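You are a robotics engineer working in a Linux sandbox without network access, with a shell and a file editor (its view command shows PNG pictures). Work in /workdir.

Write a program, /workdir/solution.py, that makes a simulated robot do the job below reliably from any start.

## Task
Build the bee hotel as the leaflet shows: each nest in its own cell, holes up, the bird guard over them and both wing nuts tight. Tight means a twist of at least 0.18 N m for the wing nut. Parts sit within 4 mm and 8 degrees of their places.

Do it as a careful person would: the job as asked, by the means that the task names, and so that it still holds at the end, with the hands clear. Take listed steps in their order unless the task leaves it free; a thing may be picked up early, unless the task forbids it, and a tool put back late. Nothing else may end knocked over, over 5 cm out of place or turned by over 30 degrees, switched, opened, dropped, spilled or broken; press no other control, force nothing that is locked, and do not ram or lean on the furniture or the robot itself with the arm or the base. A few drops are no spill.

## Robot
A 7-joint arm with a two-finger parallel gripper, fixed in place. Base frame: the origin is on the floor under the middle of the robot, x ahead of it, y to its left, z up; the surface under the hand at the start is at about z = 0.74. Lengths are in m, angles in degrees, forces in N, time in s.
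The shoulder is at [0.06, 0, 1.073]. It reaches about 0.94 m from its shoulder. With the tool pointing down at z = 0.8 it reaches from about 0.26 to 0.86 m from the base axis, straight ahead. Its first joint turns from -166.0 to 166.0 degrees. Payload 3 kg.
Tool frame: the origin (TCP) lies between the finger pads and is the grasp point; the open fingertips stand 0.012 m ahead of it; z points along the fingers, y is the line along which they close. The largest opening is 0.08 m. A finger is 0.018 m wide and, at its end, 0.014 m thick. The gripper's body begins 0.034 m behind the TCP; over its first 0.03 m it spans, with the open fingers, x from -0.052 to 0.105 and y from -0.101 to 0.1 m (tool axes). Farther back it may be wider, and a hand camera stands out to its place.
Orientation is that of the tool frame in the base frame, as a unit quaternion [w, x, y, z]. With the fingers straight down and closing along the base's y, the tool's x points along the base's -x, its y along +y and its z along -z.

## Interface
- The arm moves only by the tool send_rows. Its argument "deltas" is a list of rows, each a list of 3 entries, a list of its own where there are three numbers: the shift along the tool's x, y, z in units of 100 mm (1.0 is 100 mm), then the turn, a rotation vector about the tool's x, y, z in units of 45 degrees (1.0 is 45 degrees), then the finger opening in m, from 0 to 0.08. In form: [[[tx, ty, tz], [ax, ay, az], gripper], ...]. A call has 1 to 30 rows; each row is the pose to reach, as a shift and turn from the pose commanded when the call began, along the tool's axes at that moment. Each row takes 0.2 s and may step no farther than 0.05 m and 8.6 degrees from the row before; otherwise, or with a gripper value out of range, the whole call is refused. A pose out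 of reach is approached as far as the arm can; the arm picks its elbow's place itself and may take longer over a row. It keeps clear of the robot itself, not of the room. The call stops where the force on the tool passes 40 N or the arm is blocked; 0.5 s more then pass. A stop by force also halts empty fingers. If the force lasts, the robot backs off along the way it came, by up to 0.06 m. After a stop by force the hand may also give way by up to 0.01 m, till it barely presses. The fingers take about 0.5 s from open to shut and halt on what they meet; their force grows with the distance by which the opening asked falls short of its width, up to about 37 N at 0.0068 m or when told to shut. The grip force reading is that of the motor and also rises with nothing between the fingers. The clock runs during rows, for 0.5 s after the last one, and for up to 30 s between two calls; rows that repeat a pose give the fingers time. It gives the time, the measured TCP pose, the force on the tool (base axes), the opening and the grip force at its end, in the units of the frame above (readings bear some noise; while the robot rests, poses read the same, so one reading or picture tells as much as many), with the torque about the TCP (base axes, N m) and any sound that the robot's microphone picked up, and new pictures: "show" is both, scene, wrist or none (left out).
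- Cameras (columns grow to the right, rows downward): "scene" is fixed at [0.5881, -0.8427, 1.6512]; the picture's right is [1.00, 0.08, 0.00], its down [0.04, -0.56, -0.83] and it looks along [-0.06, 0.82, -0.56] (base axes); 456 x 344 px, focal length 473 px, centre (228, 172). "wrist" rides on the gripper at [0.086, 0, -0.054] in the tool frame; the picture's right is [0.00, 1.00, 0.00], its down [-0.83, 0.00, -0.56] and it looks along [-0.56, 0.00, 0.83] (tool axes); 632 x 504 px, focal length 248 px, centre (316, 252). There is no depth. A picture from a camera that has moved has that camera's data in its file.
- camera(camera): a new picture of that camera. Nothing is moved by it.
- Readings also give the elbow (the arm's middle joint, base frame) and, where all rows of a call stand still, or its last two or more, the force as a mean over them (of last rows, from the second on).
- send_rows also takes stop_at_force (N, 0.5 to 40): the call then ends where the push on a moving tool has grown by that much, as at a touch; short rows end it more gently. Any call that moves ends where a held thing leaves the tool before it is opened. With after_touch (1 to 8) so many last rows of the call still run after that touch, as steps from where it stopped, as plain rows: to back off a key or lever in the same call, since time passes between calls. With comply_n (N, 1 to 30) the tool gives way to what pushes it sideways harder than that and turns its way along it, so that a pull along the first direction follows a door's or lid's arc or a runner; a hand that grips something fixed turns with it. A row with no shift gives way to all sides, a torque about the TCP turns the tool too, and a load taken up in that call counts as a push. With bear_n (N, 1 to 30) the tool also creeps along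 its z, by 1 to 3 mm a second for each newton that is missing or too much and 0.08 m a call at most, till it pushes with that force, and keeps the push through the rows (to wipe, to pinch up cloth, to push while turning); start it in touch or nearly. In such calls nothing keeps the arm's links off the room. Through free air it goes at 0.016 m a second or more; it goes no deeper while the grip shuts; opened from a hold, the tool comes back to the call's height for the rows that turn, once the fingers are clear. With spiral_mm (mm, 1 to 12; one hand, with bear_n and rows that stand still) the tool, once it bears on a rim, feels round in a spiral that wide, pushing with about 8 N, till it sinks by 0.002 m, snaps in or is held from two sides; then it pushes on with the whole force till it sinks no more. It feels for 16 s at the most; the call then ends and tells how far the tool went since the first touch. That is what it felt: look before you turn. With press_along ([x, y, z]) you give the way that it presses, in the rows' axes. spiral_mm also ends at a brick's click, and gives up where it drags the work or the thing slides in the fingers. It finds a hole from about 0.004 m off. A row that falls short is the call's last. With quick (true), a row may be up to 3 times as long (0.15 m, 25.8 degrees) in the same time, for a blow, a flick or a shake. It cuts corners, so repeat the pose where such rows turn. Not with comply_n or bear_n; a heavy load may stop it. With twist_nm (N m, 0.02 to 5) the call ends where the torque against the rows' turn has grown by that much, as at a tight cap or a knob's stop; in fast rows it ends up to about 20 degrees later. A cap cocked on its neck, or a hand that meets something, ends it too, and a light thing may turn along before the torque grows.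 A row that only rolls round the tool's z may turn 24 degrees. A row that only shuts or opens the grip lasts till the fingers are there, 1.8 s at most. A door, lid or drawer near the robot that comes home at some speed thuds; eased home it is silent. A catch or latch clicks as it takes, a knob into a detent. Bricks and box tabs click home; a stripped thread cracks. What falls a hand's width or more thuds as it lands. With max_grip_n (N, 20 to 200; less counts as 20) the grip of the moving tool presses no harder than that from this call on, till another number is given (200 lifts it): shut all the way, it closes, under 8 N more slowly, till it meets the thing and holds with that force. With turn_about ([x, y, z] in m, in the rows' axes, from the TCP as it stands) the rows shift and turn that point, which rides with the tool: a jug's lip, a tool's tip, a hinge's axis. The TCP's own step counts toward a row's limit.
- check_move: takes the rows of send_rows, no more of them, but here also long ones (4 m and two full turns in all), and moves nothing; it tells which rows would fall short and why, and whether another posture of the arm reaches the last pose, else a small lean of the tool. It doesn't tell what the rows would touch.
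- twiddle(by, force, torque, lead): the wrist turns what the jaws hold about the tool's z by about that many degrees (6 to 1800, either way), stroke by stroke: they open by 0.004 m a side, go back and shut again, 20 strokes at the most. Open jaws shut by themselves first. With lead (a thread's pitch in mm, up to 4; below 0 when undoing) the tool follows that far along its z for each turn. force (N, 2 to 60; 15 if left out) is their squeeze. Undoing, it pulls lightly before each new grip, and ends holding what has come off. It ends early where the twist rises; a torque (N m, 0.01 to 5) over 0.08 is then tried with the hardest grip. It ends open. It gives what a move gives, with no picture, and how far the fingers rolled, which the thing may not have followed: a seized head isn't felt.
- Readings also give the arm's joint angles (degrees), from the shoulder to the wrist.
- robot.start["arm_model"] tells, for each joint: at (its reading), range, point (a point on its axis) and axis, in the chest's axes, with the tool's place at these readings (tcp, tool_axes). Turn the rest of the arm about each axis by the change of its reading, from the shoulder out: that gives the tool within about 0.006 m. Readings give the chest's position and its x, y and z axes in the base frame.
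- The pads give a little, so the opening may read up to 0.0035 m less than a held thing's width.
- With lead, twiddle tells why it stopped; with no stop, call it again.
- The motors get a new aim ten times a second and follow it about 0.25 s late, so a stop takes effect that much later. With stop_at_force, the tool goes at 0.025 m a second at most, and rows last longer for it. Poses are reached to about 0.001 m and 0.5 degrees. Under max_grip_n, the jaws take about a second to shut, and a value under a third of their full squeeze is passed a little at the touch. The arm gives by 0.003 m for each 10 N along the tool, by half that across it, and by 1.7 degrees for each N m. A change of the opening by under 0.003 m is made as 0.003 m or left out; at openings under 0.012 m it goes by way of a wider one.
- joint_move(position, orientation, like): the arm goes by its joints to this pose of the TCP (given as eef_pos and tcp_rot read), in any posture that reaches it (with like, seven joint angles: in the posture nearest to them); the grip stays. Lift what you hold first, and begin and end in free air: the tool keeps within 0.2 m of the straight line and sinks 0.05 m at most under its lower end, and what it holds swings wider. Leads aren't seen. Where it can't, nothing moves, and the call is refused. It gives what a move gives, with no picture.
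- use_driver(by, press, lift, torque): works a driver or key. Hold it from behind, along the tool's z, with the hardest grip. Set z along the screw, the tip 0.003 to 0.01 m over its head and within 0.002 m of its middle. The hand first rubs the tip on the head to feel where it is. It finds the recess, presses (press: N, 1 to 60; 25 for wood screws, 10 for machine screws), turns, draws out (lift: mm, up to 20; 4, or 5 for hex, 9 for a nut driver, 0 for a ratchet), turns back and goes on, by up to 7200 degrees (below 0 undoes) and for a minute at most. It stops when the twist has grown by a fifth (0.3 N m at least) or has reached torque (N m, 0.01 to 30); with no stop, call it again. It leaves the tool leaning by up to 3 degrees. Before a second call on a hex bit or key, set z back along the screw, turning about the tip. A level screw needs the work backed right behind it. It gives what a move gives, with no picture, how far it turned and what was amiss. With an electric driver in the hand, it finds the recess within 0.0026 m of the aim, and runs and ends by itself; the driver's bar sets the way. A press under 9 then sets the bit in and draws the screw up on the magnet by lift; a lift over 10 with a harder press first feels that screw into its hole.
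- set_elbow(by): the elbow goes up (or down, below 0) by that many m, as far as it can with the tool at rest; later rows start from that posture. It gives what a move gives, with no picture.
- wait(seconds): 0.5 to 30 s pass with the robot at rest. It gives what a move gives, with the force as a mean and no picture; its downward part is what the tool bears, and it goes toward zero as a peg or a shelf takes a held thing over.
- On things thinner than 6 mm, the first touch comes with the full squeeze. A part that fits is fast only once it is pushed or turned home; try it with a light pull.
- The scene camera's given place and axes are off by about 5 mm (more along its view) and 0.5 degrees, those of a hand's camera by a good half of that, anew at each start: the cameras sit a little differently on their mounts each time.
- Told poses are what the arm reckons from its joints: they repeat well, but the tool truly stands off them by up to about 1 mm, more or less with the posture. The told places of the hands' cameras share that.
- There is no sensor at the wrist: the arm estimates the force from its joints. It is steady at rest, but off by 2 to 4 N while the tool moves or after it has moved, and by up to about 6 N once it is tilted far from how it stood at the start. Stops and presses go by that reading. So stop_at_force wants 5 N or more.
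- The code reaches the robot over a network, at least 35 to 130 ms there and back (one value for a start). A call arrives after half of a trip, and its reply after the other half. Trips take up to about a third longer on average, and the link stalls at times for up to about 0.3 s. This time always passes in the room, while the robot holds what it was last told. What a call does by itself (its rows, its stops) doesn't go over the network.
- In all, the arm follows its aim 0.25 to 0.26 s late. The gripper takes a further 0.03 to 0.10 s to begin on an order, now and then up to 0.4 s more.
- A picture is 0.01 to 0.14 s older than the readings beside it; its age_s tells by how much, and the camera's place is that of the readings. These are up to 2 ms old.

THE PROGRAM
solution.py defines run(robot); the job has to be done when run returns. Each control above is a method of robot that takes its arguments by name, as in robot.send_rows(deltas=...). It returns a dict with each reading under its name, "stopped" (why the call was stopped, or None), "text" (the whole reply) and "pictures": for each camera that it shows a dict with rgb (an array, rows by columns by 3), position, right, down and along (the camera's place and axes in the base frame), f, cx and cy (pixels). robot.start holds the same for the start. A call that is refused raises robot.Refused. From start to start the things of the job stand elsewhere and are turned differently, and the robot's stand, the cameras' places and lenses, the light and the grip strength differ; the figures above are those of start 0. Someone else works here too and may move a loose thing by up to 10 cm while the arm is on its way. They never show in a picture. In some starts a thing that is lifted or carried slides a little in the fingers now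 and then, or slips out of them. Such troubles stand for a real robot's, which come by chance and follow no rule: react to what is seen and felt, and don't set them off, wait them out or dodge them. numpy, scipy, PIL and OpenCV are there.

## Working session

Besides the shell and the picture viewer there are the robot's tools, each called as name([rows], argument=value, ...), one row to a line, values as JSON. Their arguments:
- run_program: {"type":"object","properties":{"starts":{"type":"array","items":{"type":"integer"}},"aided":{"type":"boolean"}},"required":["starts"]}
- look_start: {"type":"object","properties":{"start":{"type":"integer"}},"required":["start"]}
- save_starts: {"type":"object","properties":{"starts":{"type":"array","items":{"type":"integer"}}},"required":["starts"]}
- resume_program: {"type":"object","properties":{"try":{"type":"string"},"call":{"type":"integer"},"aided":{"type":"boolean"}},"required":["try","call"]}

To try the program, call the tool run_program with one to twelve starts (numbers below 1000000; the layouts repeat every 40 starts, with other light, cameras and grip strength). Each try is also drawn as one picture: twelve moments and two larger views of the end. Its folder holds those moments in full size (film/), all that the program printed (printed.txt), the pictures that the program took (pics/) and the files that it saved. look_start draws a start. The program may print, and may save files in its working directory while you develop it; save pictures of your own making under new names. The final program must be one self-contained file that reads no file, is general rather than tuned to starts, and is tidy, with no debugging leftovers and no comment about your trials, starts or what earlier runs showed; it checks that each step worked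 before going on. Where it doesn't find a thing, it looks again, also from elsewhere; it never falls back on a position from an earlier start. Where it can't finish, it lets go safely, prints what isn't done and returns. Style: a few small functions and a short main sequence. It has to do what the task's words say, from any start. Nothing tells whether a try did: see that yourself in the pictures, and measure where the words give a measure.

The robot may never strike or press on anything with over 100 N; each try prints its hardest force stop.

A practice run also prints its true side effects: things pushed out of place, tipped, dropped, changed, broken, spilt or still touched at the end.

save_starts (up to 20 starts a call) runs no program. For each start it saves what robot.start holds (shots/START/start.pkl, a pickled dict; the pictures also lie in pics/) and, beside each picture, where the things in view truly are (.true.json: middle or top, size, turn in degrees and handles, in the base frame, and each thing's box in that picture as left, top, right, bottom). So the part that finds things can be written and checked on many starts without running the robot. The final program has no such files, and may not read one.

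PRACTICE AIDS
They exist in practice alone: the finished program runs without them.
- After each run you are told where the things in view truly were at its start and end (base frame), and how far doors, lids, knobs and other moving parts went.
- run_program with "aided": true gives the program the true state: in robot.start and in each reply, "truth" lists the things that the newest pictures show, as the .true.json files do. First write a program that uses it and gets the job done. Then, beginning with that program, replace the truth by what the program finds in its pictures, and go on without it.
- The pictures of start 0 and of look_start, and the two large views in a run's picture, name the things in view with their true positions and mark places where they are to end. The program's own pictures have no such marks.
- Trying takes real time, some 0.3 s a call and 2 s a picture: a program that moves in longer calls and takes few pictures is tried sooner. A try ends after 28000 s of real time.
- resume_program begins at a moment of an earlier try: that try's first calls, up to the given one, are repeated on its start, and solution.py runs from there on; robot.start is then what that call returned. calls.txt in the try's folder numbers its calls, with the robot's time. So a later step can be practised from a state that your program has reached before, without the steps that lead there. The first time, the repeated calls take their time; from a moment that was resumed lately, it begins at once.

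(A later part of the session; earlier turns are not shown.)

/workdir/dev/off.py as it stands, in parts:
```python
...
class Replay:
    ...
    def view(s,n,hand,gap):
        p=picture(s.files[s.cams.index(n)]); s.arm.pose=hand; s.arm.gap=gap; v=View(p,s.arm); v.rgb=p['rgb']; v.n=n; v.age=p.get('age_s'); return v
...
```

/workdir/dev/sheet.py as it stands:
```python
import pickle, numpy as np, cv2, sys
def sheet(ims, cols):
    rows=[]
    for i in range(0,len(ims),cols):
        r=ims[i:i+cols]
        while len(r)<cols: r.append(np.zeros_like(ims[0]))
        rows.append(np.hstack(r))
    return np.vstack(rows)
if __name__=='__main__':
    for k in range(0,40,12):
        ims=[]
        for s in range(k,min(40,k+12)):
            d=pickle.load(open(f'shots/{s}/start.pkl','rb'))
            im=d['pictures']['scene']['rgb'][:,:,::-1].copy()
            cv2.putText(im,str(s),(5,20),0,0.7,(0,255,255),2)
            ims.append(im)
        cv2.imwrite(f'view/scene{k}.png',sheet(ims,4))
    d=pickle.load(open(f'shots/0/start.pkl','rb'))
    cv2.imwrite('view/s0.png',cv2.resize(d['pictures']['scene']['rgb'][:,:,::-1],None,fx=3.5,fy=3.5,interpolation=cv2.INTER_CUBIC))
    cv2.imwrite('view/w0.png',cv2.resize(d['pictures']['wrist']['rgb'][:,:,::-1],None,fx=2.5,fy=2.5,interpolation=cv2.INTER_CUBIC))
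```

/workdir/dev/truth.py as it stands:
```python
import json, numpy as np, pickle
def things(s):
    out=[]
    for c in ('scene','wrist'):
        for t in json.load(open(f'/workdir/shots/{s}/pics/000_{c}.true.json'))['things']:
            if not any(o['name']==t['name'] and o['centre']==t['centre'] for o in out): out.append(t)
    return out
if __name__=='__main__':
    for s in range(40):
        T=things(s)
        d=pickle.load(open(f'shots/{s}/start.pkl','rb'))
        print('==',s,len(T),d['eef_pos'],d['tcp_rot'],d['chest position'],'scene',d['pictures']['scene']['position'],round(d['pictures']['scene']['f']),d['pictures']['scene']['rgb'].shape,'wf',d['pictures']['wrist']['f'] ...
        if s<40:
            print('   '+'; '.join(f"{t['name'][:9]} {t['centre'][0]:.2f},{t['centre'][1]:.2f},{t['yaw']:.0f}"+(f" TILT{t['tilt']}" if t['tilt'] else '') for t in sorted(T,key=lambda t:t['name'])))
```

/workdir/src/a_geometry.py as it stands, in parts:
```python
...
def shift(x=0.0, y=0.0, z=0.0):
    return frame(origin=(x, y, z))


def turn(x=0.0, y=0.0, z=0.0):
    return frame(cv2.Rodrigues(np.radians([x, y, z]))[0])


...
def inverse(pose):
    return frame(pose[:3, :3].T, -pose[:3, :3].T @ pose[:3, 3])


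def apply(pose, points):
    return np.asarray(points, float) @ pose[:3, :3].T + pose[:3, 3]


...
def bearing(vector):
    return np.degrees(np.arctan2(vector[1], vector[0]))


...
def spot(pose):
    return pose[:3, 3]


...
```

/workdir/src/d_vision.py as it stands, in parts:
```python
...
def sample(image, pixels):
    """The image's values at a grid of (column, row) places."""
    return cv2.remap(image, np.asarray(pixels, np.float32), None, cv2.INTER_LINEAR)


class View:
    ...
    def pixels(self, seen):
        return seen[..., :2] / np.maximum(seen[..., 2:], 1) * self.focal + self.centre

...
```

```bash
cd /workdir && cat src/g_plan.py src/h_bench.py
```

```text
# ---------------------------------------------------------------- planning

SQUARE = [np.eye(4)]
ASKEW = [turn(x=roll, z=yaw) for roll, yaw in product((0, -6, 6, -10, 10), (0, -12, 12, -22, 22))]


class Obstacles:
    """The skin points of some things, and the room that they and the table leave."""

    def __init__(self, things):
        self.points = np.vstack([np.zeros((1, 3)), *(thing.skin for thing in things)])

    def room(self, shape, pose):
        local, corners = apply(inverse(pose), self.points), np.vstack(shape.corners)
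        near = ((local > corners.min(0) - 30) & (local < corners.max(0) + 30)).all(1)
        return min(shape.gaps(local[near]).min(initial=30), lowest(shape, pose) - TABLE)

    def room_for_arm(self, hand, opening):
        links = posture(hand)[1]
        axis = np.vstack([beads(a, b, 50) for a, b in zip(links, links[1:])])
        arm = min(cdist(axis, self.points[::7]).min(), axis[:, 2].min() - TABLE) - 65
        return min(arm, self.room(hand_shape(round(opening)), hand))


def lowest(shape, pose):
    return apply(pose, np.vstack(shape.corners))[:, 2].min()


def raised(pose, by):
    return shift(z=by) @ pose


def lean(hand):
    return np.degrees(np.arccos(np.clip(-hand[2, 2], -1, 1)))


def awkwardness(hand):
    return lean(hand) + abs(polar(hand)[5] - 45) / 15 + max(strain(hand) + 12, 0)


def picks(thing, others, skews):
    """The hand poses that reach a thing without touching anything, each with its twin and grasp; best first."""
    kind, obstacles, options = thing.kind, Obstacles(others), []
    floor = max(TABLE, lowest(thing.shape, thing.pose)) + (4.5 if kind is GUARD else 1.5)
    for twin, grasp, skew in product(kind.twins, kind.grasps, skews):
        hand = thing.pose @ twin @ grasp @ skew
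        rise = max(0, floor - lowest(hand_shape(kind.width + 12), hand))
        on_pads = (abs(rise * hand[2, :3]) < (7.5, 1.6, 10)).all()
        if lean(hand) < 53 and abs(hand[2, 1]) < 0.3 and on_pads and max(strain(hand), strain(raised(hand, 60))) < 0:
            hand = raised(hand, rise)
            room = obstacles.room_for_arm(hand, kind.width + 12)
            if room > 1.2:
                cost = awkwardness(hand) + 5 * max(9 - room, 0) + 50 * abs(hand[2, 1]) + 2 * norm(six_of(skew))
                options.append((cost, twin, inverse(thing.pose @ twin) @ hand @ inverse(skew), skew))
    return sorted(options, key=lambda option: option[0])


def setting(kind, grasp, goal, obstacles, near=None):
    """How to bring a thing in this grasp to its goal: the cost, the thing's pose, and the height
    above that pose at which the fingers have to let go. None if there is no way."""
    best = None
    for pose in (goal @ twin for twin in kind.twins if twin[2, 2] > 0):
        hand = pose @ grasp
        cost = awkwardness(hand) - lean(hand) / 2 + (0 if near is None else abs(polar(hand)[5] - polar(near)[5]))
        if max(strain(hand), strain(raised(hand, 150))) < 0:
            for rise in range(1, 36, 2):
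                if best and cost + 2 * rise > best[0]:
                    break
                if obstacles.room_for_arm(raised(hand, rise), kind.width + 7) > 2:
                    best = cost + 2 * rise, pose, rise
    return best


def plan(thing, goal, others, skews=SQUARE):
    """The best twin, grasp and skew to take a thing to its goal with, or None."""
    obstacles, best, tried = Obstacles(others), None, {}
    for cost, twin, grasp, skew in picks(thing, others, skews):
        if best and cost > best[0]:
            break
        key = tuple(np.round(grasp, 1).flat)
        if key not in tried:
            tried[key] = setting(thing.kind, grasp, goal, obstacles)
        if tried[key] and (not best or cost + tried[key][0] < best[0]):
            best = cost + tried[key][0], twin, grasp, skew
    return best and best[1:]


def free_place(thing, others, table):
    """A pose on the bare table within easy reach, well away from everything."""
    points, best = Obstacles(others).points[::5, :2], None
    for radius, azimuth in product(range(400, 680, 30), range(-120, 121, 4)):
        place = SHOULDER[:2] + radius * heading(azimuth)[:2]
        room = min(norm(points - place).min(), 2 * inside(table, place), 150)
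        worth = room - 0.05 * norm(place - thing.middle[:2])
        if not best or worth > best[0]:
            best = worth, standing(*place, TABLE, azimuth)
    return best[1]


def viewpoint(target, distance, spin, things):
    """A hand pose near the given spin from which the camera has a clear look at a point."""
    obstacles, ray = Obstacles(things), unit(CAMERA[:3, :3] @ (0, -0.2, 1))
    options = product(range(-90, 181, 30), (0, 15, -20, -40), (distance, distance + 70, distance + 140))
    options = sorted(options, key=lambda option: abs(option[0] - spin) + 3 * abs(option[1]) + option[2])
    for blockers, (yaw, pitch, far) in product((things, []), options):
        axes = pointing(bearing(target - SHOULDER) + yaw, pitch)
        hand = shift(*(target - apply(axes, spot(CAMERA) + far * ray))) @ axes
        eye = spot(hand @ CAMERA)
        hidden = any(t.shape.hides(apply(inverse(t.pose), [target]), apply(inverse(t.pose), eye), -1)[0]
                     for t in blockers if t.skin[:, 2].max() > target[2] + 10 and t.kind is not CASE)
        if not hidden and strain(hand) < 0 and obstacles.room_for_arm(hand, OPEN) > 20:
            return hand
    return None


def detours(start, goal, cruise):
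    """Ever wider ways from one pose to another: straight, over the top, and round near the shoulder."""
    if apart(start, goal) < 150:
        yield [goal]
    ways = [*((cruise + more, 999, 1) for more in (0, 30, 60, 120, 180)), (cruise + 30, 740, 0), (cruise + 90, 700, 0),
            (cruise + 120, 620, 1), (1130, 520, 0), (1130, 520, 1)]
    for height, radius, leaning in ways:
        ends = [raised(pose, np.clip(height - pose[2, 3], 0, 999 if radius == 999 else 90)) for pose in (start, goal)]
        tops = [from_polar(min(r, radius), azimuth, max(z, height), leaning * lean_x, leaning * lean_y, spin)
                for r, azimuth, z, lean_x, lean_y, spin in map(polar, ends)]
        yield [ends[0], *tops, ends[1], goal]


# ---------------------------------------------------------------- the bench

class Bench:
    """The arm, the things that it knows of, and the one that it holds."""

    def __init__(self, robot, kinds):
        scene = camera_pose(robot.start["pictures"]["scene"])
        self.middle = spot(scene) + scene[:3, 2] * (TABLE - scene[2, 3]) / scene[2, 2]
        self.things = [Thing(kind, shift(*self.middle), lost=True) for kind in kinds]
        self.arm, self.case = Arm(robot), self.things[0]
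        self.table = self.held = self.grasp = None

    def besides(self, *things):
        return [other for other in self.things if other not in things and not other.lost]

    def travel(self, goal):
        """Goes to a pose by the first way that keeps the hand and its load clear of everything,
        and feels its way once it is lower than the tops of the nests."""
        arm, obstacles = self.arm, Obstacles(self.besides(self.held))
        loads = [(self.held.shape, inverse(self.grasp))] if self.held else []

        def room(hand):
            return min([obstacles.room_for_arm(hand, max(arm.gap, arm.aim)),
                        *(obstacles.room(shape, hand @ pose) for shape, pose in loads)])

        def hang(hand):
            return max(hand[2, 3] - lowest(shape, hand @ pose) for shape, pose in [(hand_shape(0), np.eye(4)), *loads])

        over = raised(goal, max(0, TABLE + 97 + hang(goal) - goal[2, 3]))
        needed = min(12, 0.7 * min(room(arm.pose), room(over)) - 1.5)
        for corners in detours(arm.pose, over, TABLE + (110 if loads else 170) + max(hang(arm.pose), hang(goal))):
            poses = [pose for a, b in zip([arm.pose, *corners], corners) for pose in route(a, b, 15)]
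            if room(goal) > 1.5 and all(strain(pose) < 6 and room(pose) > needed for pose in poses):
                arm.go(*corners)
                if over[2, 3] > goal[2, 3] and not arm.feel(goal):
                    raise Trouble("the hand met something on its way down")
                return
        raise Trouble("there is no clear way for the arm")

    def look(self):
        view = self.arm.look()
        if self.held:
            self.held.pose = self.arm.pose @ inverse(self.grasp)
        return view

    def look_at(self, point, distance, spins):
        """Pictures of a point from several sides, as far as the arm gets there."""
        views = []
        for spin in spins:
            hand = viewpoint(point, distance, spin, self.besides(self.held))
            if hand is not None:
                self.travel(hand)
                views.append(self.look())
        return views

    def sweep(self, radius=570, spin=90):
        """Pictures along an arc high over the table."""
        azimuths, views = bearing(self.middle - SHOULDER) + np.linspace(-56, 52, 8), []
        for azimuth in azimuths if polar(self.arm.pose)[1] < azimuths[4] else azimuths[::-1]:
            axes, eye = pointing(azimuth + spin, 19), SHOULDER + radius * heading(azimuth) + 52 * UP
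            self.travel(shift(*(eye - spot(axes @ CAMERA))) @ axes)
            views.append(self.look())
        return views

    def place(self, thing, pose):
        thing.pose, thing.lost = pose, False
        for part in self.things:
            if part.seat is not None and thing is self.case:
                part.pose = pose @ part.seat

    def refit(self, thing, views, across=5):
        """Brings a thing's pose up to date; tells whether the views show it about where it was."""
        slack = (across, across, 1.5 * (thing.kind in (SPACER, NUT)), 0, 0, across * (2 if thing.kind is NUT else 0.8))
        pose, share = fit(thing.shape, thing.pose, views, slack, self.besides(thing))
        expected = not thing.lost and norm(apply(pose, thing.shape.middle) - thing.middle) < 3
        there = share > (0.55 if not expected else 0.28 if thing.kind is SPACER else 0.42)
        if there:
            self.place(thing, pose)
        return there

    def expect(self, thing, views):
        if not self.refit(thing, views):
            thing.lost = True
            raise Trouble(f"the {thing.kind.name} is not where it was")

    def discover(self, things, views, radius=650):
        """Looks in the views for those of the things that are lost, round their last places."""
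        for thing in things:
            found = thing.lost and views and find(thing.kind, views, self.besides(thing), self.table, thing.middle, radius)
            if found:
                self.place(thing, found.pose)

    def review(self, point):
        """Looks anew at the loose things near a point."""
        views = self.look_at(np.r_[point[:2], TABLE + 45], 300, (-45, 45, 135))
        near = [thing for thing in self.things if thing.seat is None and thing is not self.held
                and thing.kind is not LEAFLET and norm(thing.middle[:2] - point[:2]) < 220]
        for thing in near if views else []:
            thing.lost = not self.refit(thing, views)
        self.discover(near, views, 200)

    def search(self, thing):
        """Looks for a lost thing, first round its last place and then along arcs over the whole table."""
        if thing.lost:
            self.review(thing.middle)
        for radius, spin in ((570, 90), (480, -60), (680, 150)):
            if thing.lost:
                self.discover([thing, *self.things], self.sweep(radius, spin), 800)
        if thing.lost:
            raise Trouble(f"the {thing.kind.name} is nowhere to be seen")


def calibrate(case, views):
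    level = raised(case.pose, TABLE - case.pose[2, 3])
    case.pose, _ = fit(case.shape, level, views, (8, 8, 0, 0, 0, 3, 3, 3, 4, 0.5, 0.5, 0.5))


def survey(bench):
    """Finds the case and the leaflet, measures the camera's mount on the case, and finds all else."""
    case, leaflet = bench.things[:2]
    views = bench.sweep()
    bench.table = table_outline(views, bench.middle)
    bench.discover([case], views)
    bench.search(case)
    calibrate(case, views)
    bench.discover([leaflet], views)
    bench.search(leaflet)
    rounds = bench.look_at(apply(case.pose, (0, 25, 82)), 270, (150, 60, -30, -90))
    calibrate(case, rounds)
    bench.table = table_outline(views, bench.middle)
    bench.discover(bench.things, views + rounds)
    for thing in bench.things:
        bench.search(thing)
    return True
```

```bash
cd /workdir && cat src/i_handle.py src/j_main.py dev/instr.py dev/off.py dev/resume.py dev/build.sh dev/tr.sh dev/lg.sh dev/sub.py
```

```text
# ---------------------------------------------------------------- handling

TIGHT, THREAD, NUT_DOWN = 0.3, 1.0, 136.5


def lift_clear(obstacles, shape, pose, room):
    """The least height to raise a shape by, so that it has the given room there and above."""
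    return next((by + 3 for by in range(150, 0, -3) if obstacles.room(shape, raised(pose, by)) < room), 3)


def take(bench, thing, twin, grasp, skew):
    """Looks closely at a thing and shuts the fingers on it; fingers that come askew square it up."""
    arm, width, reach = bench.arm, thing.kind.width, twin @ grasp @ skew
    arm.aim, top = OPEN, thing.skin[:, 2].max()
    far = bench.look_at(np.r_[thing.middle[:2], top], 240 if thing.kind in (GUARD, LONG) else 190, [polar(thing.pose @ reach)[5]])
    bench.expect(thing, far)
    above = max(top + 22 - lowest(fingers_shape(0), thing.pose @ reach),
                lift_clear(Obstacles(bench.besides(thing)), hand_shape(OPEN), thing.pose @ reach, 15))
    bench.travel(raised(thing.pose @ reach, above))
    near = [bench.look()]
    bench.expect(thing, near)
    bench.refit(thing, near + far, 2)
    arm.aim, hand = width + 12, thing.pose @ reach
    arm.go(raised(hand, above - 8))
    if not arm.feel(hand):
        raise Trouble(f"the fingers met something at the {thing.kind.name}")
    arm.grip(0)
    if abs(arm.gap + 1 - width) > 3.5:
        thing.lost = True
        raise Trouble(f"the fingers missed the {thing.kind.name}")
    thing.pose = hand @ inverse(grasp)


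def pick(bench, thing, twin, grasp, skew):
    take(bench, thing, twin, grasp, skew)
    bench.held, bench.grasp = thing, grasp
    clear = lift_clear(Obstacles(bench.besides(thing)), thing.shape, thing.pose, 8)
    bench.arm.go(raised(bench.arm.pose, 30 + min(50, clear)))


def check_grasp(bench, view):
    """Measures how the held thing sits between the fingers."""
    held = bench.held
    fits = [fit(held.shape, held.pose, [view], slack, bench.besides(held), view.hand)
            for slack in ((1, 0.5, 1, 0.7, 0.7, 0.7), (5, 0.6, 7, 1.5, 8, 1.5))]
    pose, share = fits[int(fits[1][1] > fits[0][1] + 0.1)]
    if share < 0.5:
        raise Trouble(f"the {held.kind.name} does not sit in the fingers as it should")
    held.pose, bench.grasp = pose, inverse(pose) @ view.hand


def line_up(bench, goal_of, on_case):
    """Brings the held thing just over its goal, by the camera; gives its pose at the goal and the release height."""
    held = bench.held
    for attempt in range(6):
        obstacles = Obstacles(bench.besides(held))
        way = setting(held.kind, bench.grasp, goal_of(), obstacles, bench.arm.pose if attempt else None)
        if not way:
            raise Trouble(f"the {held.kind.name} can't be set down from this grasp")
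        _, pose, rise = way
        above = lift_clear(obstacles, held.shape, pose, 5) + (15 if attempt == 0 else 0)
        hand = raised(pose @ bench.grasp, max(above, rise))
        if attempt > 1 and max(apart(bench.arm.pose, hand), *abs(six_of(inverse(bench.arm.pose) @ hand)[3:])) < 0.3 * (attempt + 1):
            bench.arm.go(hand)
            return pose, rise
        (bench.arm.go if attempt else bench.travel)(hand)
        view = bench.look()
        check_grasp(bench, view)
        if on_case:
            bench.expect(bench.case, [view])
    raise Trouble(f"the {held.kind.name} does not line up")


def let_go(bench):
    arm = bench.arm
    arm.grip(arm.gap + 8)
    bench.held = None
    arm.go(raised(arm.pose, 75))


def put(bench, goal_of, on_case):
    """Lowers the held thing to its goal and lets go; where it is blocked, tries a little to each side."""
    arm, held = bench.arm, bench.held
    for aside in ((0, 0), (0, 0), (0, 1), (0, -1), (1, 0), (-1, 0)):
        pose, rise = line_up(bench, lambda: goal_of() @ shift(*aside), on_case)
        start, end = arm.pose, raised(pose @ bench.grasp, rise)
        if arm.feel(end) or arm.pose[2, 3] < end[2, 3] + 4.5:
            held.pose = pose
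            return let_go(bench)
        arm.go(start)
    raise Trouble(f"the {held.kind.name} does not go in")


def put_down(bench):
    """Lays the held thing on a free place, however it sits in the fingers."""
    arm, held = bench.arm, bench.held
    place = free_place(held, bench.besides(held), bench.table)
    _, azimuth, _, *attitude = polar(arm.pose)
    hand = from_polar(*polar(place)[:2], TABLE + 230, *attitude)
    bench.travel(shift(*(spot(place) - apply(hand @ inverse(bench.grasp), held.shape.middle))[:2]) @ hand)
    arm.feel(raised(arm.pose, TABLE + 3 - lowest(hand_shape(0), arm.pose)))
    held.pose, held.lost = arm.pose @ inverse(bench.grasp), True
    let_go(bench)


def confirm(bench, thing):
    """Checks on a fresh picture that a thing is where it was put."""
    pose, share = fit(thing.shape, thing.pose, [bench.look()], (1, 1, 6, 1, 1, 2), bench.besides(thing))
    error = six_of(inverse(thing.pose) @ pose)
    if share < 0.4 or norm(error[:2]) > 3.5 or abs(error[2]) > 5.5:
        thing.lost = True
        raise Trouble(f"the {thing.kind.name} is not where it was put")


def set_aside(bench, thing):
    """Moves a thing to a free place within easy reach; tells whether the hand can get at it."""
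    others = bench.besides(thing)
    place = free_place(thing, others, bench.table)
    way = plan(thing, place, others) or plan(thing, place, others, ASKEW)
    if way:
        pick(bench, thing, *way)
        put(bench, lambda: place, False)
    return bool(way)


def make_way(bench, thing):
    """Moves a thing that can't be built in from where it is, or else a nest that is in the hand's way."""
    nests = [other for other in bench.besides(thing) if other.kind.width == 50 and other.seat is None]
    nests.sort(key=lambda other: apart(other.pose, thing.pose))
    return set_aside(bench, thing) or any(
        picks(thing, bench.besides(thing, *nests[:count + 1]), SQUARE + ASKEW) and set_aside(bench, other)
        for count, other in enumerate(nests[:3]))


def sits_in(thing, goal):
    errors = [six_of(inverse(goal @ twin) @ thing.pose) for twin in thing.kind.twins]
    return any(norm(error[:2]) < 3 and abs(error[2]) < 4 and norm(error[3:]) < 9 for error in errors)


def build_in(bench, kind, seat):
    """Makes one move toward having a thing of the kind in the seat; tells whether it is there."""
    loose = [thing for thing in bench.things if thing.kind is kind and thing.seat is None]
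    for thing in [bench.case, *loose]:
        bench.search(thing)
    done = next((thing for thing in loose if sits_in(thing, bench.case.pose @ seat)), None)
    for thing in loose:
        way = not done and not bench.held and plan(thing, bench.case.pose @ seat, bench.besides(thing))
        if way:
            pick(bench, thing, *way)
    if bench.held:
        done = bench.held
        put(bench, lambda: bench.case.pose @ seat, True)
        confirm(bench, done)
    if done:
        done.seat = inverse(bench.case.pose) @ done.pose
    elif not any(make_way(bench, thing) for thing in loose):
        raise Trouble(f"the hand can't get at the {kind.name}")
    return bool(done)


def tighten(bench, seat):
    """Turns the nut on a stud down by half turns until the twist that it bears is measured to be tight.
    The twist is the change of the torque as the fingers let go, which the joints' friction doesn't enter."""
    arm, twist, grasp = bench.arm, 0.0, NUT.grasps[0]
    nut = min((thing for thing in bench.things if thing.kind is NUT), key=lambda nut: apart(nut.pose, bench.case.pose @ seat))
    bench.search(nut)
    twin = min(NUT.twins, key=lambda twin: abs(polar(nut.pose @ twin @ grasp)[5] - 85))
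    take(bench, nut, twin, grasp, np.eye(4))
    for stroke in range(30):
        degrees = polar(arm.pose)[5] + 85
        if twist > TIGHT / 2 or not arm.roll(degrees, degrees / 360 * THREAD + (stroke == 0), twist_nm=0.35):
            arm.roll(8 if twist > TIGHT / 2 else 4, stride=3)
            held = arm.twist_at_rest()
            arm.grip(26)
            twist = held - arm.twist_at_rest()
        nut.pose = arm.pose @ inverse(grasp)
        if twist > TIGHT or nut.pose[2, 3] < TABLE + NUT_DOWN - 3:
            break
        if polar(arm.pose)[5] < -30:
            arm.grip(50)
            arm.roll(-180, stride=23)
        arm.grip(0)
    let_go(bench)
    if twist < TIGHT or nut.pose[2, 3] > TABLE + NUT_DOWN + 4:
        raise Trouble("a wing nut is not tight")
    nut.seat = inverse(bench.case.pose) @ nut.pose
    return True


def recover(bench):
    """Gets the hand clear after a trouble, frees it, and looks anew at the things round it."""
    arm, held = bench.arm, bench.held
    if held and arm.gap < held.kind.width - 4:
        held.pose, held.lost, bench.held = arm.pose @ inverse(bench.grasp), True, None
    if not bench.held:
        arm.grip(arm.gap + 8)
    place = spot(arm.pose)
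    arm.send(route(arm.pose, raised(arm.pose, np.clip(TABLE + 200 - place[2], 0, 130)), 20))
    if bench.held and not bench.case.lost:
        put_down(bench)
    if not bench.held and bench.table is not None:
        arm.aim = OPEN
        bench.review(place)


def persist(bench, step, *details):
    """Repeats a step until it tells that it is done, and recovers from its troubles."""
    trouble = None
    for _ in range(10):
        try:
            if trouble:
                recover(bench)
            trouble = None
            if step(bench, *details):
                return
        except (Trouble, bench.arm.robot.Refused) as error:
            trouble = error
    raise Trouble(trouble or "the parts are in each other's way")


# ---------------------------------------------------------------- the job

STUDS = (-61, 61)
STEPS = [(LONG, shift(0, 0, 12.5)), (SHORT, standing(-29, 0, 12.5, 90)), (SHORT, standing(29, 0, 12.5, 90)),
         *((SPACER, shift(0, y, 82.5)) for y in STUDS),
         (LOG, shift(0, 93.5, 12.5)), (REED, shift(0, 29, 12.5)), (PALE, shift(-58, 29, 12.5)), (RED, shift(58, 29, 12.5)),
         (BROWN, shift(0, -29, 12.5)), (GREY, shift(-58, -29, 12.5)), (REED, shift(58, -29, 12.5)),
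         (GUARD, shift(0, 0, 120.5)), *((NUT, shift(0, y, 142)) for y in STUDS)]
KINDS = [CASE, LEAFLET, LONG, SHORT, SHORT, BOARD, GUARD, LOG, PALE, RED, GREY, BROWN, REED, REED, NUT, NUT, SPACER, SPACER]


def run(robot):
    bench = Bench(robot, KINDS)
    persist(bench, survey)
    for kind, seat in STEPS:
        persist(bench, build_in, kind, seat)
        if kind is NUT:
            persist(bench, tighten, seat)
    print("done")


# ---- development instrumentation
import pickle as _pk, traceback as _tb, time as _time
np.set_printoptions(precision=2,suppress=True,linewidth=200)
_TRUTH={}; _L=open('log.txt','w'); _N=[0]; _B=[None]; _FITS=[]
def log(*a): print(f'[{_N[0]}]',*a,file=_L,flush=True)
class _Robot:
    def __init__(s,r): s.r=r; s.start=r.start; s.Refused=r.Refused
    def __getattr__(s,n):
        def f(**k):
            o=getattr(s.r,n)(**k); _N[0]+=1
            if n=='camera': s.last=o
            elif o.get('stopped') or 'out of reach' in o['text'] or 'sound' in o['text'] or 'heard' in o['text']:
                log('  CALL',n,{a:b for a,b in k.items() if a!='deltas'},'|',' ; '.join(l for l in o['text'].split('\n') if not l.startswith(('chest','elbow','tcp_rot','joints allow','time_s','truth','wrist_t','grasp_f'))).replace('the commanded pose','').replace('joint angles','j')[:330])
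            return o
        return f
_KEYS={'stopped','text','time_s','eef_pos','tcp_rot','ft_force','wrist_torque','opening','grasp_force','joint angles','elbow','chest position','chest axes','pictures','mean force',"joints allow a turn about the tool's z of",'truth'}
_fit=fit; _infind=[0]
def _name(shape): return next((v.name for v in globals().values() if isinstance(v,Kind) and v.shape is shape),'?')
def fit(shape,pose,views,slack,others=(),pivot=None):
    q,sh=_fit(shape,pose,views,slack,others,pivot)
    if not _infind[0]:
        pv=shift(*apply(pose,shape.middle)) if pivot is None else pivot
        log('   fit',_name(shape),'hand' if pivot is not None else '',f'{sh:.2f}',six_of(inverse(pv)@q@inverse(pose)@pv),[v.n for v in views])
        _FITS.append(dict(name=_name(shape),before=pose,after=q,share=sh,slack=slack,pivot=pivot,views=[(v.n,v.hand,v.gap) for v in views],mount=_B[0].arm.mount,others=[(t.kind.name,t.pose) for t in others]))
    return q,sh
_find=find
def find(kind,*a):
    _infind[0]=1; LOGF.clear(); t=_find(kind,*a); _infind[0]=0
    rows=sorted([(round(c*s*s,2),round(c,2),round(float(s),2)) for _,_,_,c,s,o in LOGF if not o])[::-1][:3]
    log('  find',kind.name,t and (t.middle.round(0),round(t.pose[2,2],1)),[tuple(map(float,r)) for r in rows]); return t
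_look=Arm.look
def _lk(s):
    was=s.pose; v=_look(s); v.n=_N[0]; v.gap=s.gap; e=six_of(inverse(was)@s.pose)
    if abs(e).max()>0.7: log('   pose off',e)
    b=_B[0]; tr=s.robot.last.get('truth')
    if b and tr:
        _TRUTH[_N[0]]=tr
        for t in b.things:
            c=[x for x in tr if x['name'].endswith(t.kind.name)]
            if not c or t.kind in (CASE,LEAFLET,BOARD) or (t.lost and _N[0]<30): continue
            m=apply(s.pose@inverse(b.grasp),t.shape.middle) if t is b.held else t.middle
            x=min(c,key=lambda x:norm(1000*np.array(x['centre'])-m)); e=1000*np.array(x['centre'])-m
            if t is b.held: log('   TRUE held',t.kind.name,'err(tool)',e@s.pose[:3,:3],'tilt',x['tilt'],'believed',round(np.degrees(np.arccos(min(1,abs((s.pose@inverse(b.grasp))[2,2])))),1))
            elif norm(e)>6 and (len(c)>1 or sum(o.kind is t.kind for o in b.things)==1): log('   TRUE off',t.kind.name,e,'at',x['centre'],'tilt',x['tilt'])
    return v
Arm.look=_lk
def _wrap(owner,name,show):
    f=getattr(owner,name) if owner else globals()[name]
    def g(*a,**k):
        t=_time.process_time()
        try: r=f(*a,**k)
        except Trouble as e: log(' TROUBLE in',name,':',e); raise
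        s=show(r,*a,**k)
        if s is not None: log(s,f'({_time.process_time()-t:.1f}s)' if _time.process_time()-t>2 else '')
        return r
    setattr(owner,name,g) if owner else globals().__setitem__(name,g)
_wrap(Arm,'feel',lambda r,s,goal,*a,**k:f'  feel {r} left {spot(s.pose)-spot(goal)}')
_wrap(Arm,'grip',lambda r,s,o:f'  grip {o} gap {s.gap:.1f} f {s.reply["grasp_force"]}')
_wrap(None,'plan',lambda r,t,*a:f' plan {t.kind.name} '+(f'{polar(t.pose@r[0]@r[1]@r[2])} g {spot(r[1])} skew {six_of(r[2])[3:]}' if r else 'NONE'))
_wrap(None,'line_up',lambda r,b,*a,**k:f'  lined up rise {r[1]} {polar(b.arm.pose)} in case {six_of(inverse(b.case.pose)@r[0])}')
_wrap(None,'build_in',lambda r,b,k,*a:f'=== build_in {k.name} {r} t={b.arm.reply["time_s"]}')
_wrap(None,'tighten',lambda r,b,*a:f'=== tighten {r} z={b.arm.pose[2,3]-75-15.5-TABLE:.1f} t={b.arm.reply["time_s"]}')
_wrap(Arm,'twist_at_rest',lambda r,s:f'  twist reading {r} gap {s.gap:.1f} z {s.pose[2,3]-15.5-TABLE:.1f}')
_wrap(Bench,'review',lambda r,s,p:f'  reviewed {p} lost {[t.kind.name for t in s.things if t.lost]}')
_wrap(None,'put_down',lambda r,b:'  put down')
_init=Bench.__init__
Bench.__init__=lambda s,*a:(_init(s,*a),_B.__setitem__(0,s))[0]
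_wrap(None,'recover',lambda r,b:f'=== recovered')
_wrap(None,'survey',lambda r,b,*a:f'=== surveyed, mount {six_of(inverse(CAMERA)@b.arm.mount)} bias {spot(b.arm.bias)}')
_run=run
def run(robot):
    try: _run(_Robot(robot))
    except Exception: s=_tb.format_exc(); log(s); print(s.strip().split('\n')[-1][:200])
    b=_B[0]; _pk.dump(dict(things=[(t.kind.name,t.pose,t.seat,t.lost) for t in b.things],mount=b.arm.mount,bias=b.arm.bias,table=b.table,middle=b.middle,call=_N[0]),open('state.pkl','wb'))
    _pk.dump(_FITS,open('fits.pkl','wb')); _pk.dump(_TRUTH,open('truth.pkl','wb'))
"""Offline helpers: load run pictures as Views."""
import sys,glob,json,os,pickle,time,re
sys.path.insert(0,'/workdir/dev')
for f in sorted(glob.glob('/workdir/src/*.py')): exec(compile(open(f).read(),f,'exec'))
from sheet import sheet
import truth as _t
class FakeArm:
    def __init__(s): s.mount=CAMERA; s.gap=80; s.bias=np.eye(4)
def picture(f):
    p=json.load(open(f[:-4]+'.json')); p['rgb']=cv2.imread(f)[...,::-1].copy(); return p
def mkview(p,arm,gap=80):
    arm.pose=arm.bias@camera_pose(p)@inverse(CAMERA); arm.gap=gap; v=View(p,arm); v.rgb=p['rgb']; return v
def run_dir(r): return glob.glob(f'/workdir/runs/{r}*')[0] if not os.path.isdir(r) else r
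def run_views(r,which=slice(1,9),arm=None):
    arm=arm or FakeArm(); fs=sorted(glob.glob(run_dir(r)+'/pics/*_wrist.png'))[which]
    return arm,[mkview(picture(f),arm) for f in fs]
KEY={'bee hotel case':'case','long divider':'long','short divider':'short','spacer':'spacer','pale nest block':'pale','reed bundle':'reed','red nest block':'red','grey nest block':'grey','brown nest block':'brown','nest log':'log','bird guard':'guard','wing nut':'nut'}
def true_pose(t):
    c=1000*np.array(t['centre']); n=KEY.get(t['name']); P=standing(*c,t['yaw'])
    if n=='case': return P@shift(0,-35.4,-74.5)
    if n=='spacer' and t['tilt']>45: return P@turn(x=90)@shift(z=-19)
    return P@shift(z=-{'long':35,'short':35,'spacer':19,'guard':8,'nut':11}.get(n,45))
def truths(start): return [(KEY[t['name']],true_pose(t)) for t in _t.things(start%40) if t['name'] in KEY]
def overlay(v,items,fx=2,box=None,others=()):
    pts=[v.trace(s,p,p,others)[0] for s,p in items]; allp=np.vstack(pts+[np.zeros((0,2))])
    if box is None: x0,y0,x1,y1=0,0,632,470
    elif len(box)==2:
        c=(allp.max(0)+allp.min(0))/2 if len(allp) else np.array([316,252]); x0,y0=np.clip(c-np.array(box)/2,0,np.array([632,504])-box).astype(int); x1,y1=x0+box[0],y0+box[1]
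    else: x0,y0,x1,y1=box
    im=cv2.resize(v.rgb[y0:y1,x0:x1,::-1],None,fx=fx,fy=fx,interpolation=cv2.INTER_CUBIC)
    for p in (allp+0.5-[x0,y0])*fx-0.5: cv2.circle(im,(int(round(p[0])),int(round(p[1]))),1 if fx>1.5 else 0,(255,0,255),-1)
    return im
np.set_printoptions(precision=2,suppress=True,linewidth=160)
K=dict(case=CASE,long=LONG,short=SHORT,spacer=SPACER,pale=PALE,red=RED,grey=GREY,brown=BROWN,log=LOG,reed=REED,guard=GUARD,nut=NUT,board=BOARD,leaflet=LEAFLET)
def kind_named(n): return next(v for v in globals().values() if isinstance(v,Kind) and v.name==n)
class Replay:
    def __init__(s,r):
        s.d=run_dir(r); s.F=pickle.load(open(s.d+'/fits.pkl','rb')); s.files=sorted(glob.glob(s.d+'/pics/*_wrist.png')); s.arm=FakeArm()
        s.cams=[int(l.split()[0]) for l in open(s.d+'/calls.txt') if l.split()[-1]=='camera']
        s.files=[f for f in s.files if not f.endswith('/000_wrist.png')]
    def view(s,n,hand,gap):
        p=picture(s.files[s.cams.index(n)]); s.arm.pose=hand; s.arm.gap=gap; v=View(p,s.arm); v.rgb=p['rgb']; v.n=n; v.age=p.get('age_s'); return v
    def get(s,n,name=None,k=0):
        f=[f for f in s.F if f['views'][0][0]==n and (name is None or f['name'].startswith(name))][k]; s.arm.mount=f['mount']
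        f['V']=[s.view(*v) for v in f['views']]; f['shape']=kind_named(f['name']).shape; f['O']=[Thing(kind_named(a),b) for a,b in f['others']]; return f
    def show(s,n,name=None,fx=1.5,box=None,which='after',k=0):
        f=s.get(n,name,k); im=overlay(f['V'][0],[(f['shape'],f[which])],fx,box,f['O']); cv2.putText(im,f"{n} {f['share']:.2f}",(5,20),0,0.6,(0,255,255),2); return im
def load_state(r):
    st=pickle.load(open(run_dir(r)+'/state.pkl','rb')); return [Thing(kind_named(t[0]),*t[1:]) for t in st['things']],st

def restore(robot, run):
    st=_pk.load(open(f'/workdir/runs/{run}/state.pkl','rb')); b=Bench.__new__(Bench); a=b.arm=Arm.__new__(Arm)
    a.robot,a.mount,a.bias,a.aim=robot,st['mount'],st['bias'],OPEN; a.note(robot.start)
    kinds={v.name:v for v in globals().values() if isinstance(v,Kind)}
    b.things=[Thing(kinds[n],p,s) for n,p,s in st['things']]; b.case=b.things[0]; b.held=b.grasp=None; b.table,b.middle=st['table'],st['middle']; _B[0]=b
    return b
#!/bin/bash
# usage: dev/build.sh file...   (default: all of src)
cd /workdir
if [ $# -eq 0 ]; then cat src/*.py > solution.py; else cat "$@" > solution.py; fi
python -m py_compile solution.py && wc -l solution.py
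#!/bin/bash
# usage: dev/tr.sh RUNPREFIX  -- troubles of all starts of a run
for d in /workdir/runs/$1*; do echo "## $(basename $d) $(tail -1 $d/printed.txt | cut -c1-100)"; grep 'TROUBLE in \(build_in\|survey\|tighten\|recover\)\|heard\|feel False\|=== tighten\|reviewed\|put down\|passed its limit\|Error' $d/log.txt | sed 's/  */ /g; s/TROUBLE in //; s/CALL.*heard/heard/' | cut -c1-${2:-110} | head -${3:-24} | tr '\n' '|'; echo; done
#!/bin/bash
# usage: dev/lg.sh RUN [fromcall]  -- compact log
f=$(ls -d /workdir/runs/$1* | head -1)/log.txt
grep -v '^  File\|^    [a-z~^ ]\|pose off\|  find ' $f | awk -F'[][]' -v n=${2:-0} '{ if ($2+0>=n || $2=="") print }' | sed 's/np.float64//g; s/array//g; s/  */ /g; s/-0\. /0 /g; s/0\. /0 /g' | cut -c1-${3:-260}
def sub(f,*pairs):
    import glob
    f=glob.glob('/workdir/src/'+f+'*')[0] if '/' not in f else f
    s=open(f).read()
    for a,b in zip(pairs[::2],pairs[1::2]):
        assert s.count(a)==1,(f,a,s.count(a)); s=s.replace(a,b)
    open(f,'w').write(s)
```

```bash
cd /workdir && ls runs | tail -12 && cat dev/tplan.py dev/why.py && cat > /tmp/m.py <<'E'
import sys; sys.path.insert(0,'/workdir/dev')
from off import *
FACE=np.array([(x,y,90) for x,y in product(np.arange(-20,20.1,1),repeat=2) if np.hypot(x,y)<21 ])
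def mottle(view,pose):
    px=view.pixels(apply(inverse(view.camera)@pose,FACE)); b=sample(view.tint,[px])[0,:,0]; return b.std()
res={}
for r in ['023_start15','023_start19','023_start31','023_start5','023_start7','022_start1','022_start4']:
    R=Replay(r)
    for f in R.F:
        if ('nest' in f['name'] or 'reed' in f['name']) and f['pivot'] is None and len(f['views'])==1 and f['slack'][0]==5 and f['share']>0.5:
            R.arm.mount=f['mount']; v=R.view(*f['views'][0])
            side=f['after']@shift(z=45)
            e=apply(inverse(side),spot(v.camera)); side=side@turn(z=90*round(bearing(e)/90))@turn(y=90)@shift(z=-65)
            res.setdefault(f['name'],[]).append((mottle(v,f['after']),mottle(v,side)))
for k,v in res.items():
    v=np.array(v); print(k,len(v),'top',v[:,0].min().round(3),np.median(v[:,0]).round(3),'side',np.median(v[:,1]).round(3))
E
python /tmp/m.py
```

```text
022_start15
022_start16
022_start19
022_start4
023_start12
023_start15
023_start16
023_start19
023_start31
023_start5
023_start7
023_start8
"""Offline planning check with true poses."""
import sys; sys.path.insert(0,'/workdir/dev')
from off import *
L=pickle.load(open('data/layouts.pkl','rb'))
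def world(s):
    T=truths(s); th=[Thing(K[n],p) for n,p in T]
    for y in (-61.5,-119.5):
        p=dict(T)['long']@shift(128,y,6)
        if not any(t.kind is NUT and apart(t.pose,p)<10 for t in th): th.append(Thing(NUT,p))
    th.append(Thing(BOARD,dict(T)['long']@shift(z=-15))); th.append(Thing(LEAFLET,L[s%40]['leaflet']))
    return th,next(t for t in th if t.kind is CASE)
def sim(s):
    th,case=world(s); notes=[]
    for kind,seat in STEPS:
        loose=[t for t in th if t.kind is kind and t.seat is None]
        if not loose: notes.append(f'no {kind.name}'); continue
        for k in range(4):
            done=False
            for t in loose:
                o=[x for x in th if x is not t]; w=plan(t,case.pose@seat,o)
                if w:
                    h=t.pose@w[0]@w[1]; st=setting(kind,w[1],case.pose@seat,Obstacles(o))
                    if lean(h)>16 or st[2]>25: notes.append(f'{kind.name[:6]} lean{lean(h):.0f} rise{st[2]}')
                    t.pose=case.pose@seat; t.seat=seat; done=True; break
            if done: break
            nests=sorted([x for x in th if x.kind.width==50 and x.seat is None and x not in loose],key=lambda x:apart(x.pose,loose[0].pose))
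            for t in [*loose,*nests[:2]]:
                o=[x for x in th if x is not t]; pl=free_place(t,o,L[s%40]['table']); w=plan(t,pl,o) or (t in loose and plan(t,pl,o,ASKEW))
                if w: notes.append(f'[{kind.name[:6]}: aside {t.kind.name[:6]} lean{lean(t.pose@w[0]@w[1]):.0f} skew{six_of(w[2])[3:].round()}]'); t.pose=pl; break
            else: notes.append(f'!!STUCK {kind.name}'); break
        if not done: notes.append(f'!!FAIL {kind.name} at {spot(loose[0].pose).round(0)} r={polar(loose[0].pose)[0]:.0f}'); loose[0].pose=case.pose@seat; loose[0].seat=seat
    return notes
if __name__=='__main__':
    for s in map(int,sys.argv[1:]):
        t=time.time(); print(s,'; '.join(sim(s)),f'({time.time()-t:.0f}s)',flush=True)
from tplan import *
def parts(hand):
    joints, links = posture(hand)
    span, line = norm(links[1] - SHOULDER), unit(links[1] - SHOULDER)
    lb = np.degrees(np.arccos(hand[:3, 2] @ line) - np.arccos(unit(links[1] - links[2]) @ line)) - 12
    return f'span{span:.0f} lb{lb:.0f} j5 {joints[4]:.0f} j6 {joints[5]:.0f} j7 {joints[6]:.0f}'
def why(s,name,idx=0,n=5,keep=lambda t:True):
    th,case=world(s); t=[x for x in th if x.kind is K[name]][idx]; o=[x for x in th if x is not t and keep(x)]; ob=Obstacles(o); rows=[]
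    for tw,g in product(t.kind.twins,t.kind.grasps):
        h=t.pose@tw@g
        if lean(h)<47 and abs(h[2,1])<0.15:
            h=raised(h,max(0,lowest(t.shape,t.pose)+1.5-lowest(hand_shape(0),h)))
            st=max(strain(h),strain(raised(h,60))); rm=ob.room_for_arm(h,t.kind.width+12)
            who=min(o,key=lambda x:Obstacles([x]).room_for_arm(h,t.kind.width+12)).kind.name if st<20 else ''
            rows.append((max(st,0)+max(1.2-rm,0),f'  lean{lean(h):.0f} spin{polar(h)[5]:.0f} strain{st:.0f} room{rm:.1f} {who} {parts(h)}'))
    print(s,name,spot(t.pose).round(0),'r',polar(t.pose)[0].round(0),'tilt',t.pose[2,2].round(1))
    for r in sorted(rows)[:n]: print(r[1])
if __name__=='__main__':
    for a in sys.argv[1:]:
        a=a.split(':'); why(int(a[0]),a[1],int(a[2]) if len(a)>2 else 0,3)
nest log 12 top 0.346 0.608 side 0.521
reed bundle 24 top 0.429 0.69 side 0.293
pale nest block 13 top 0.528 0.649 side 0.142
red nest block 12 top 0.395 0.584 side 0.103
brown nest block 15 top 0.323 0.515 side 0.128
grey nest block 11 top 0.219 0.332 side 0.131
```

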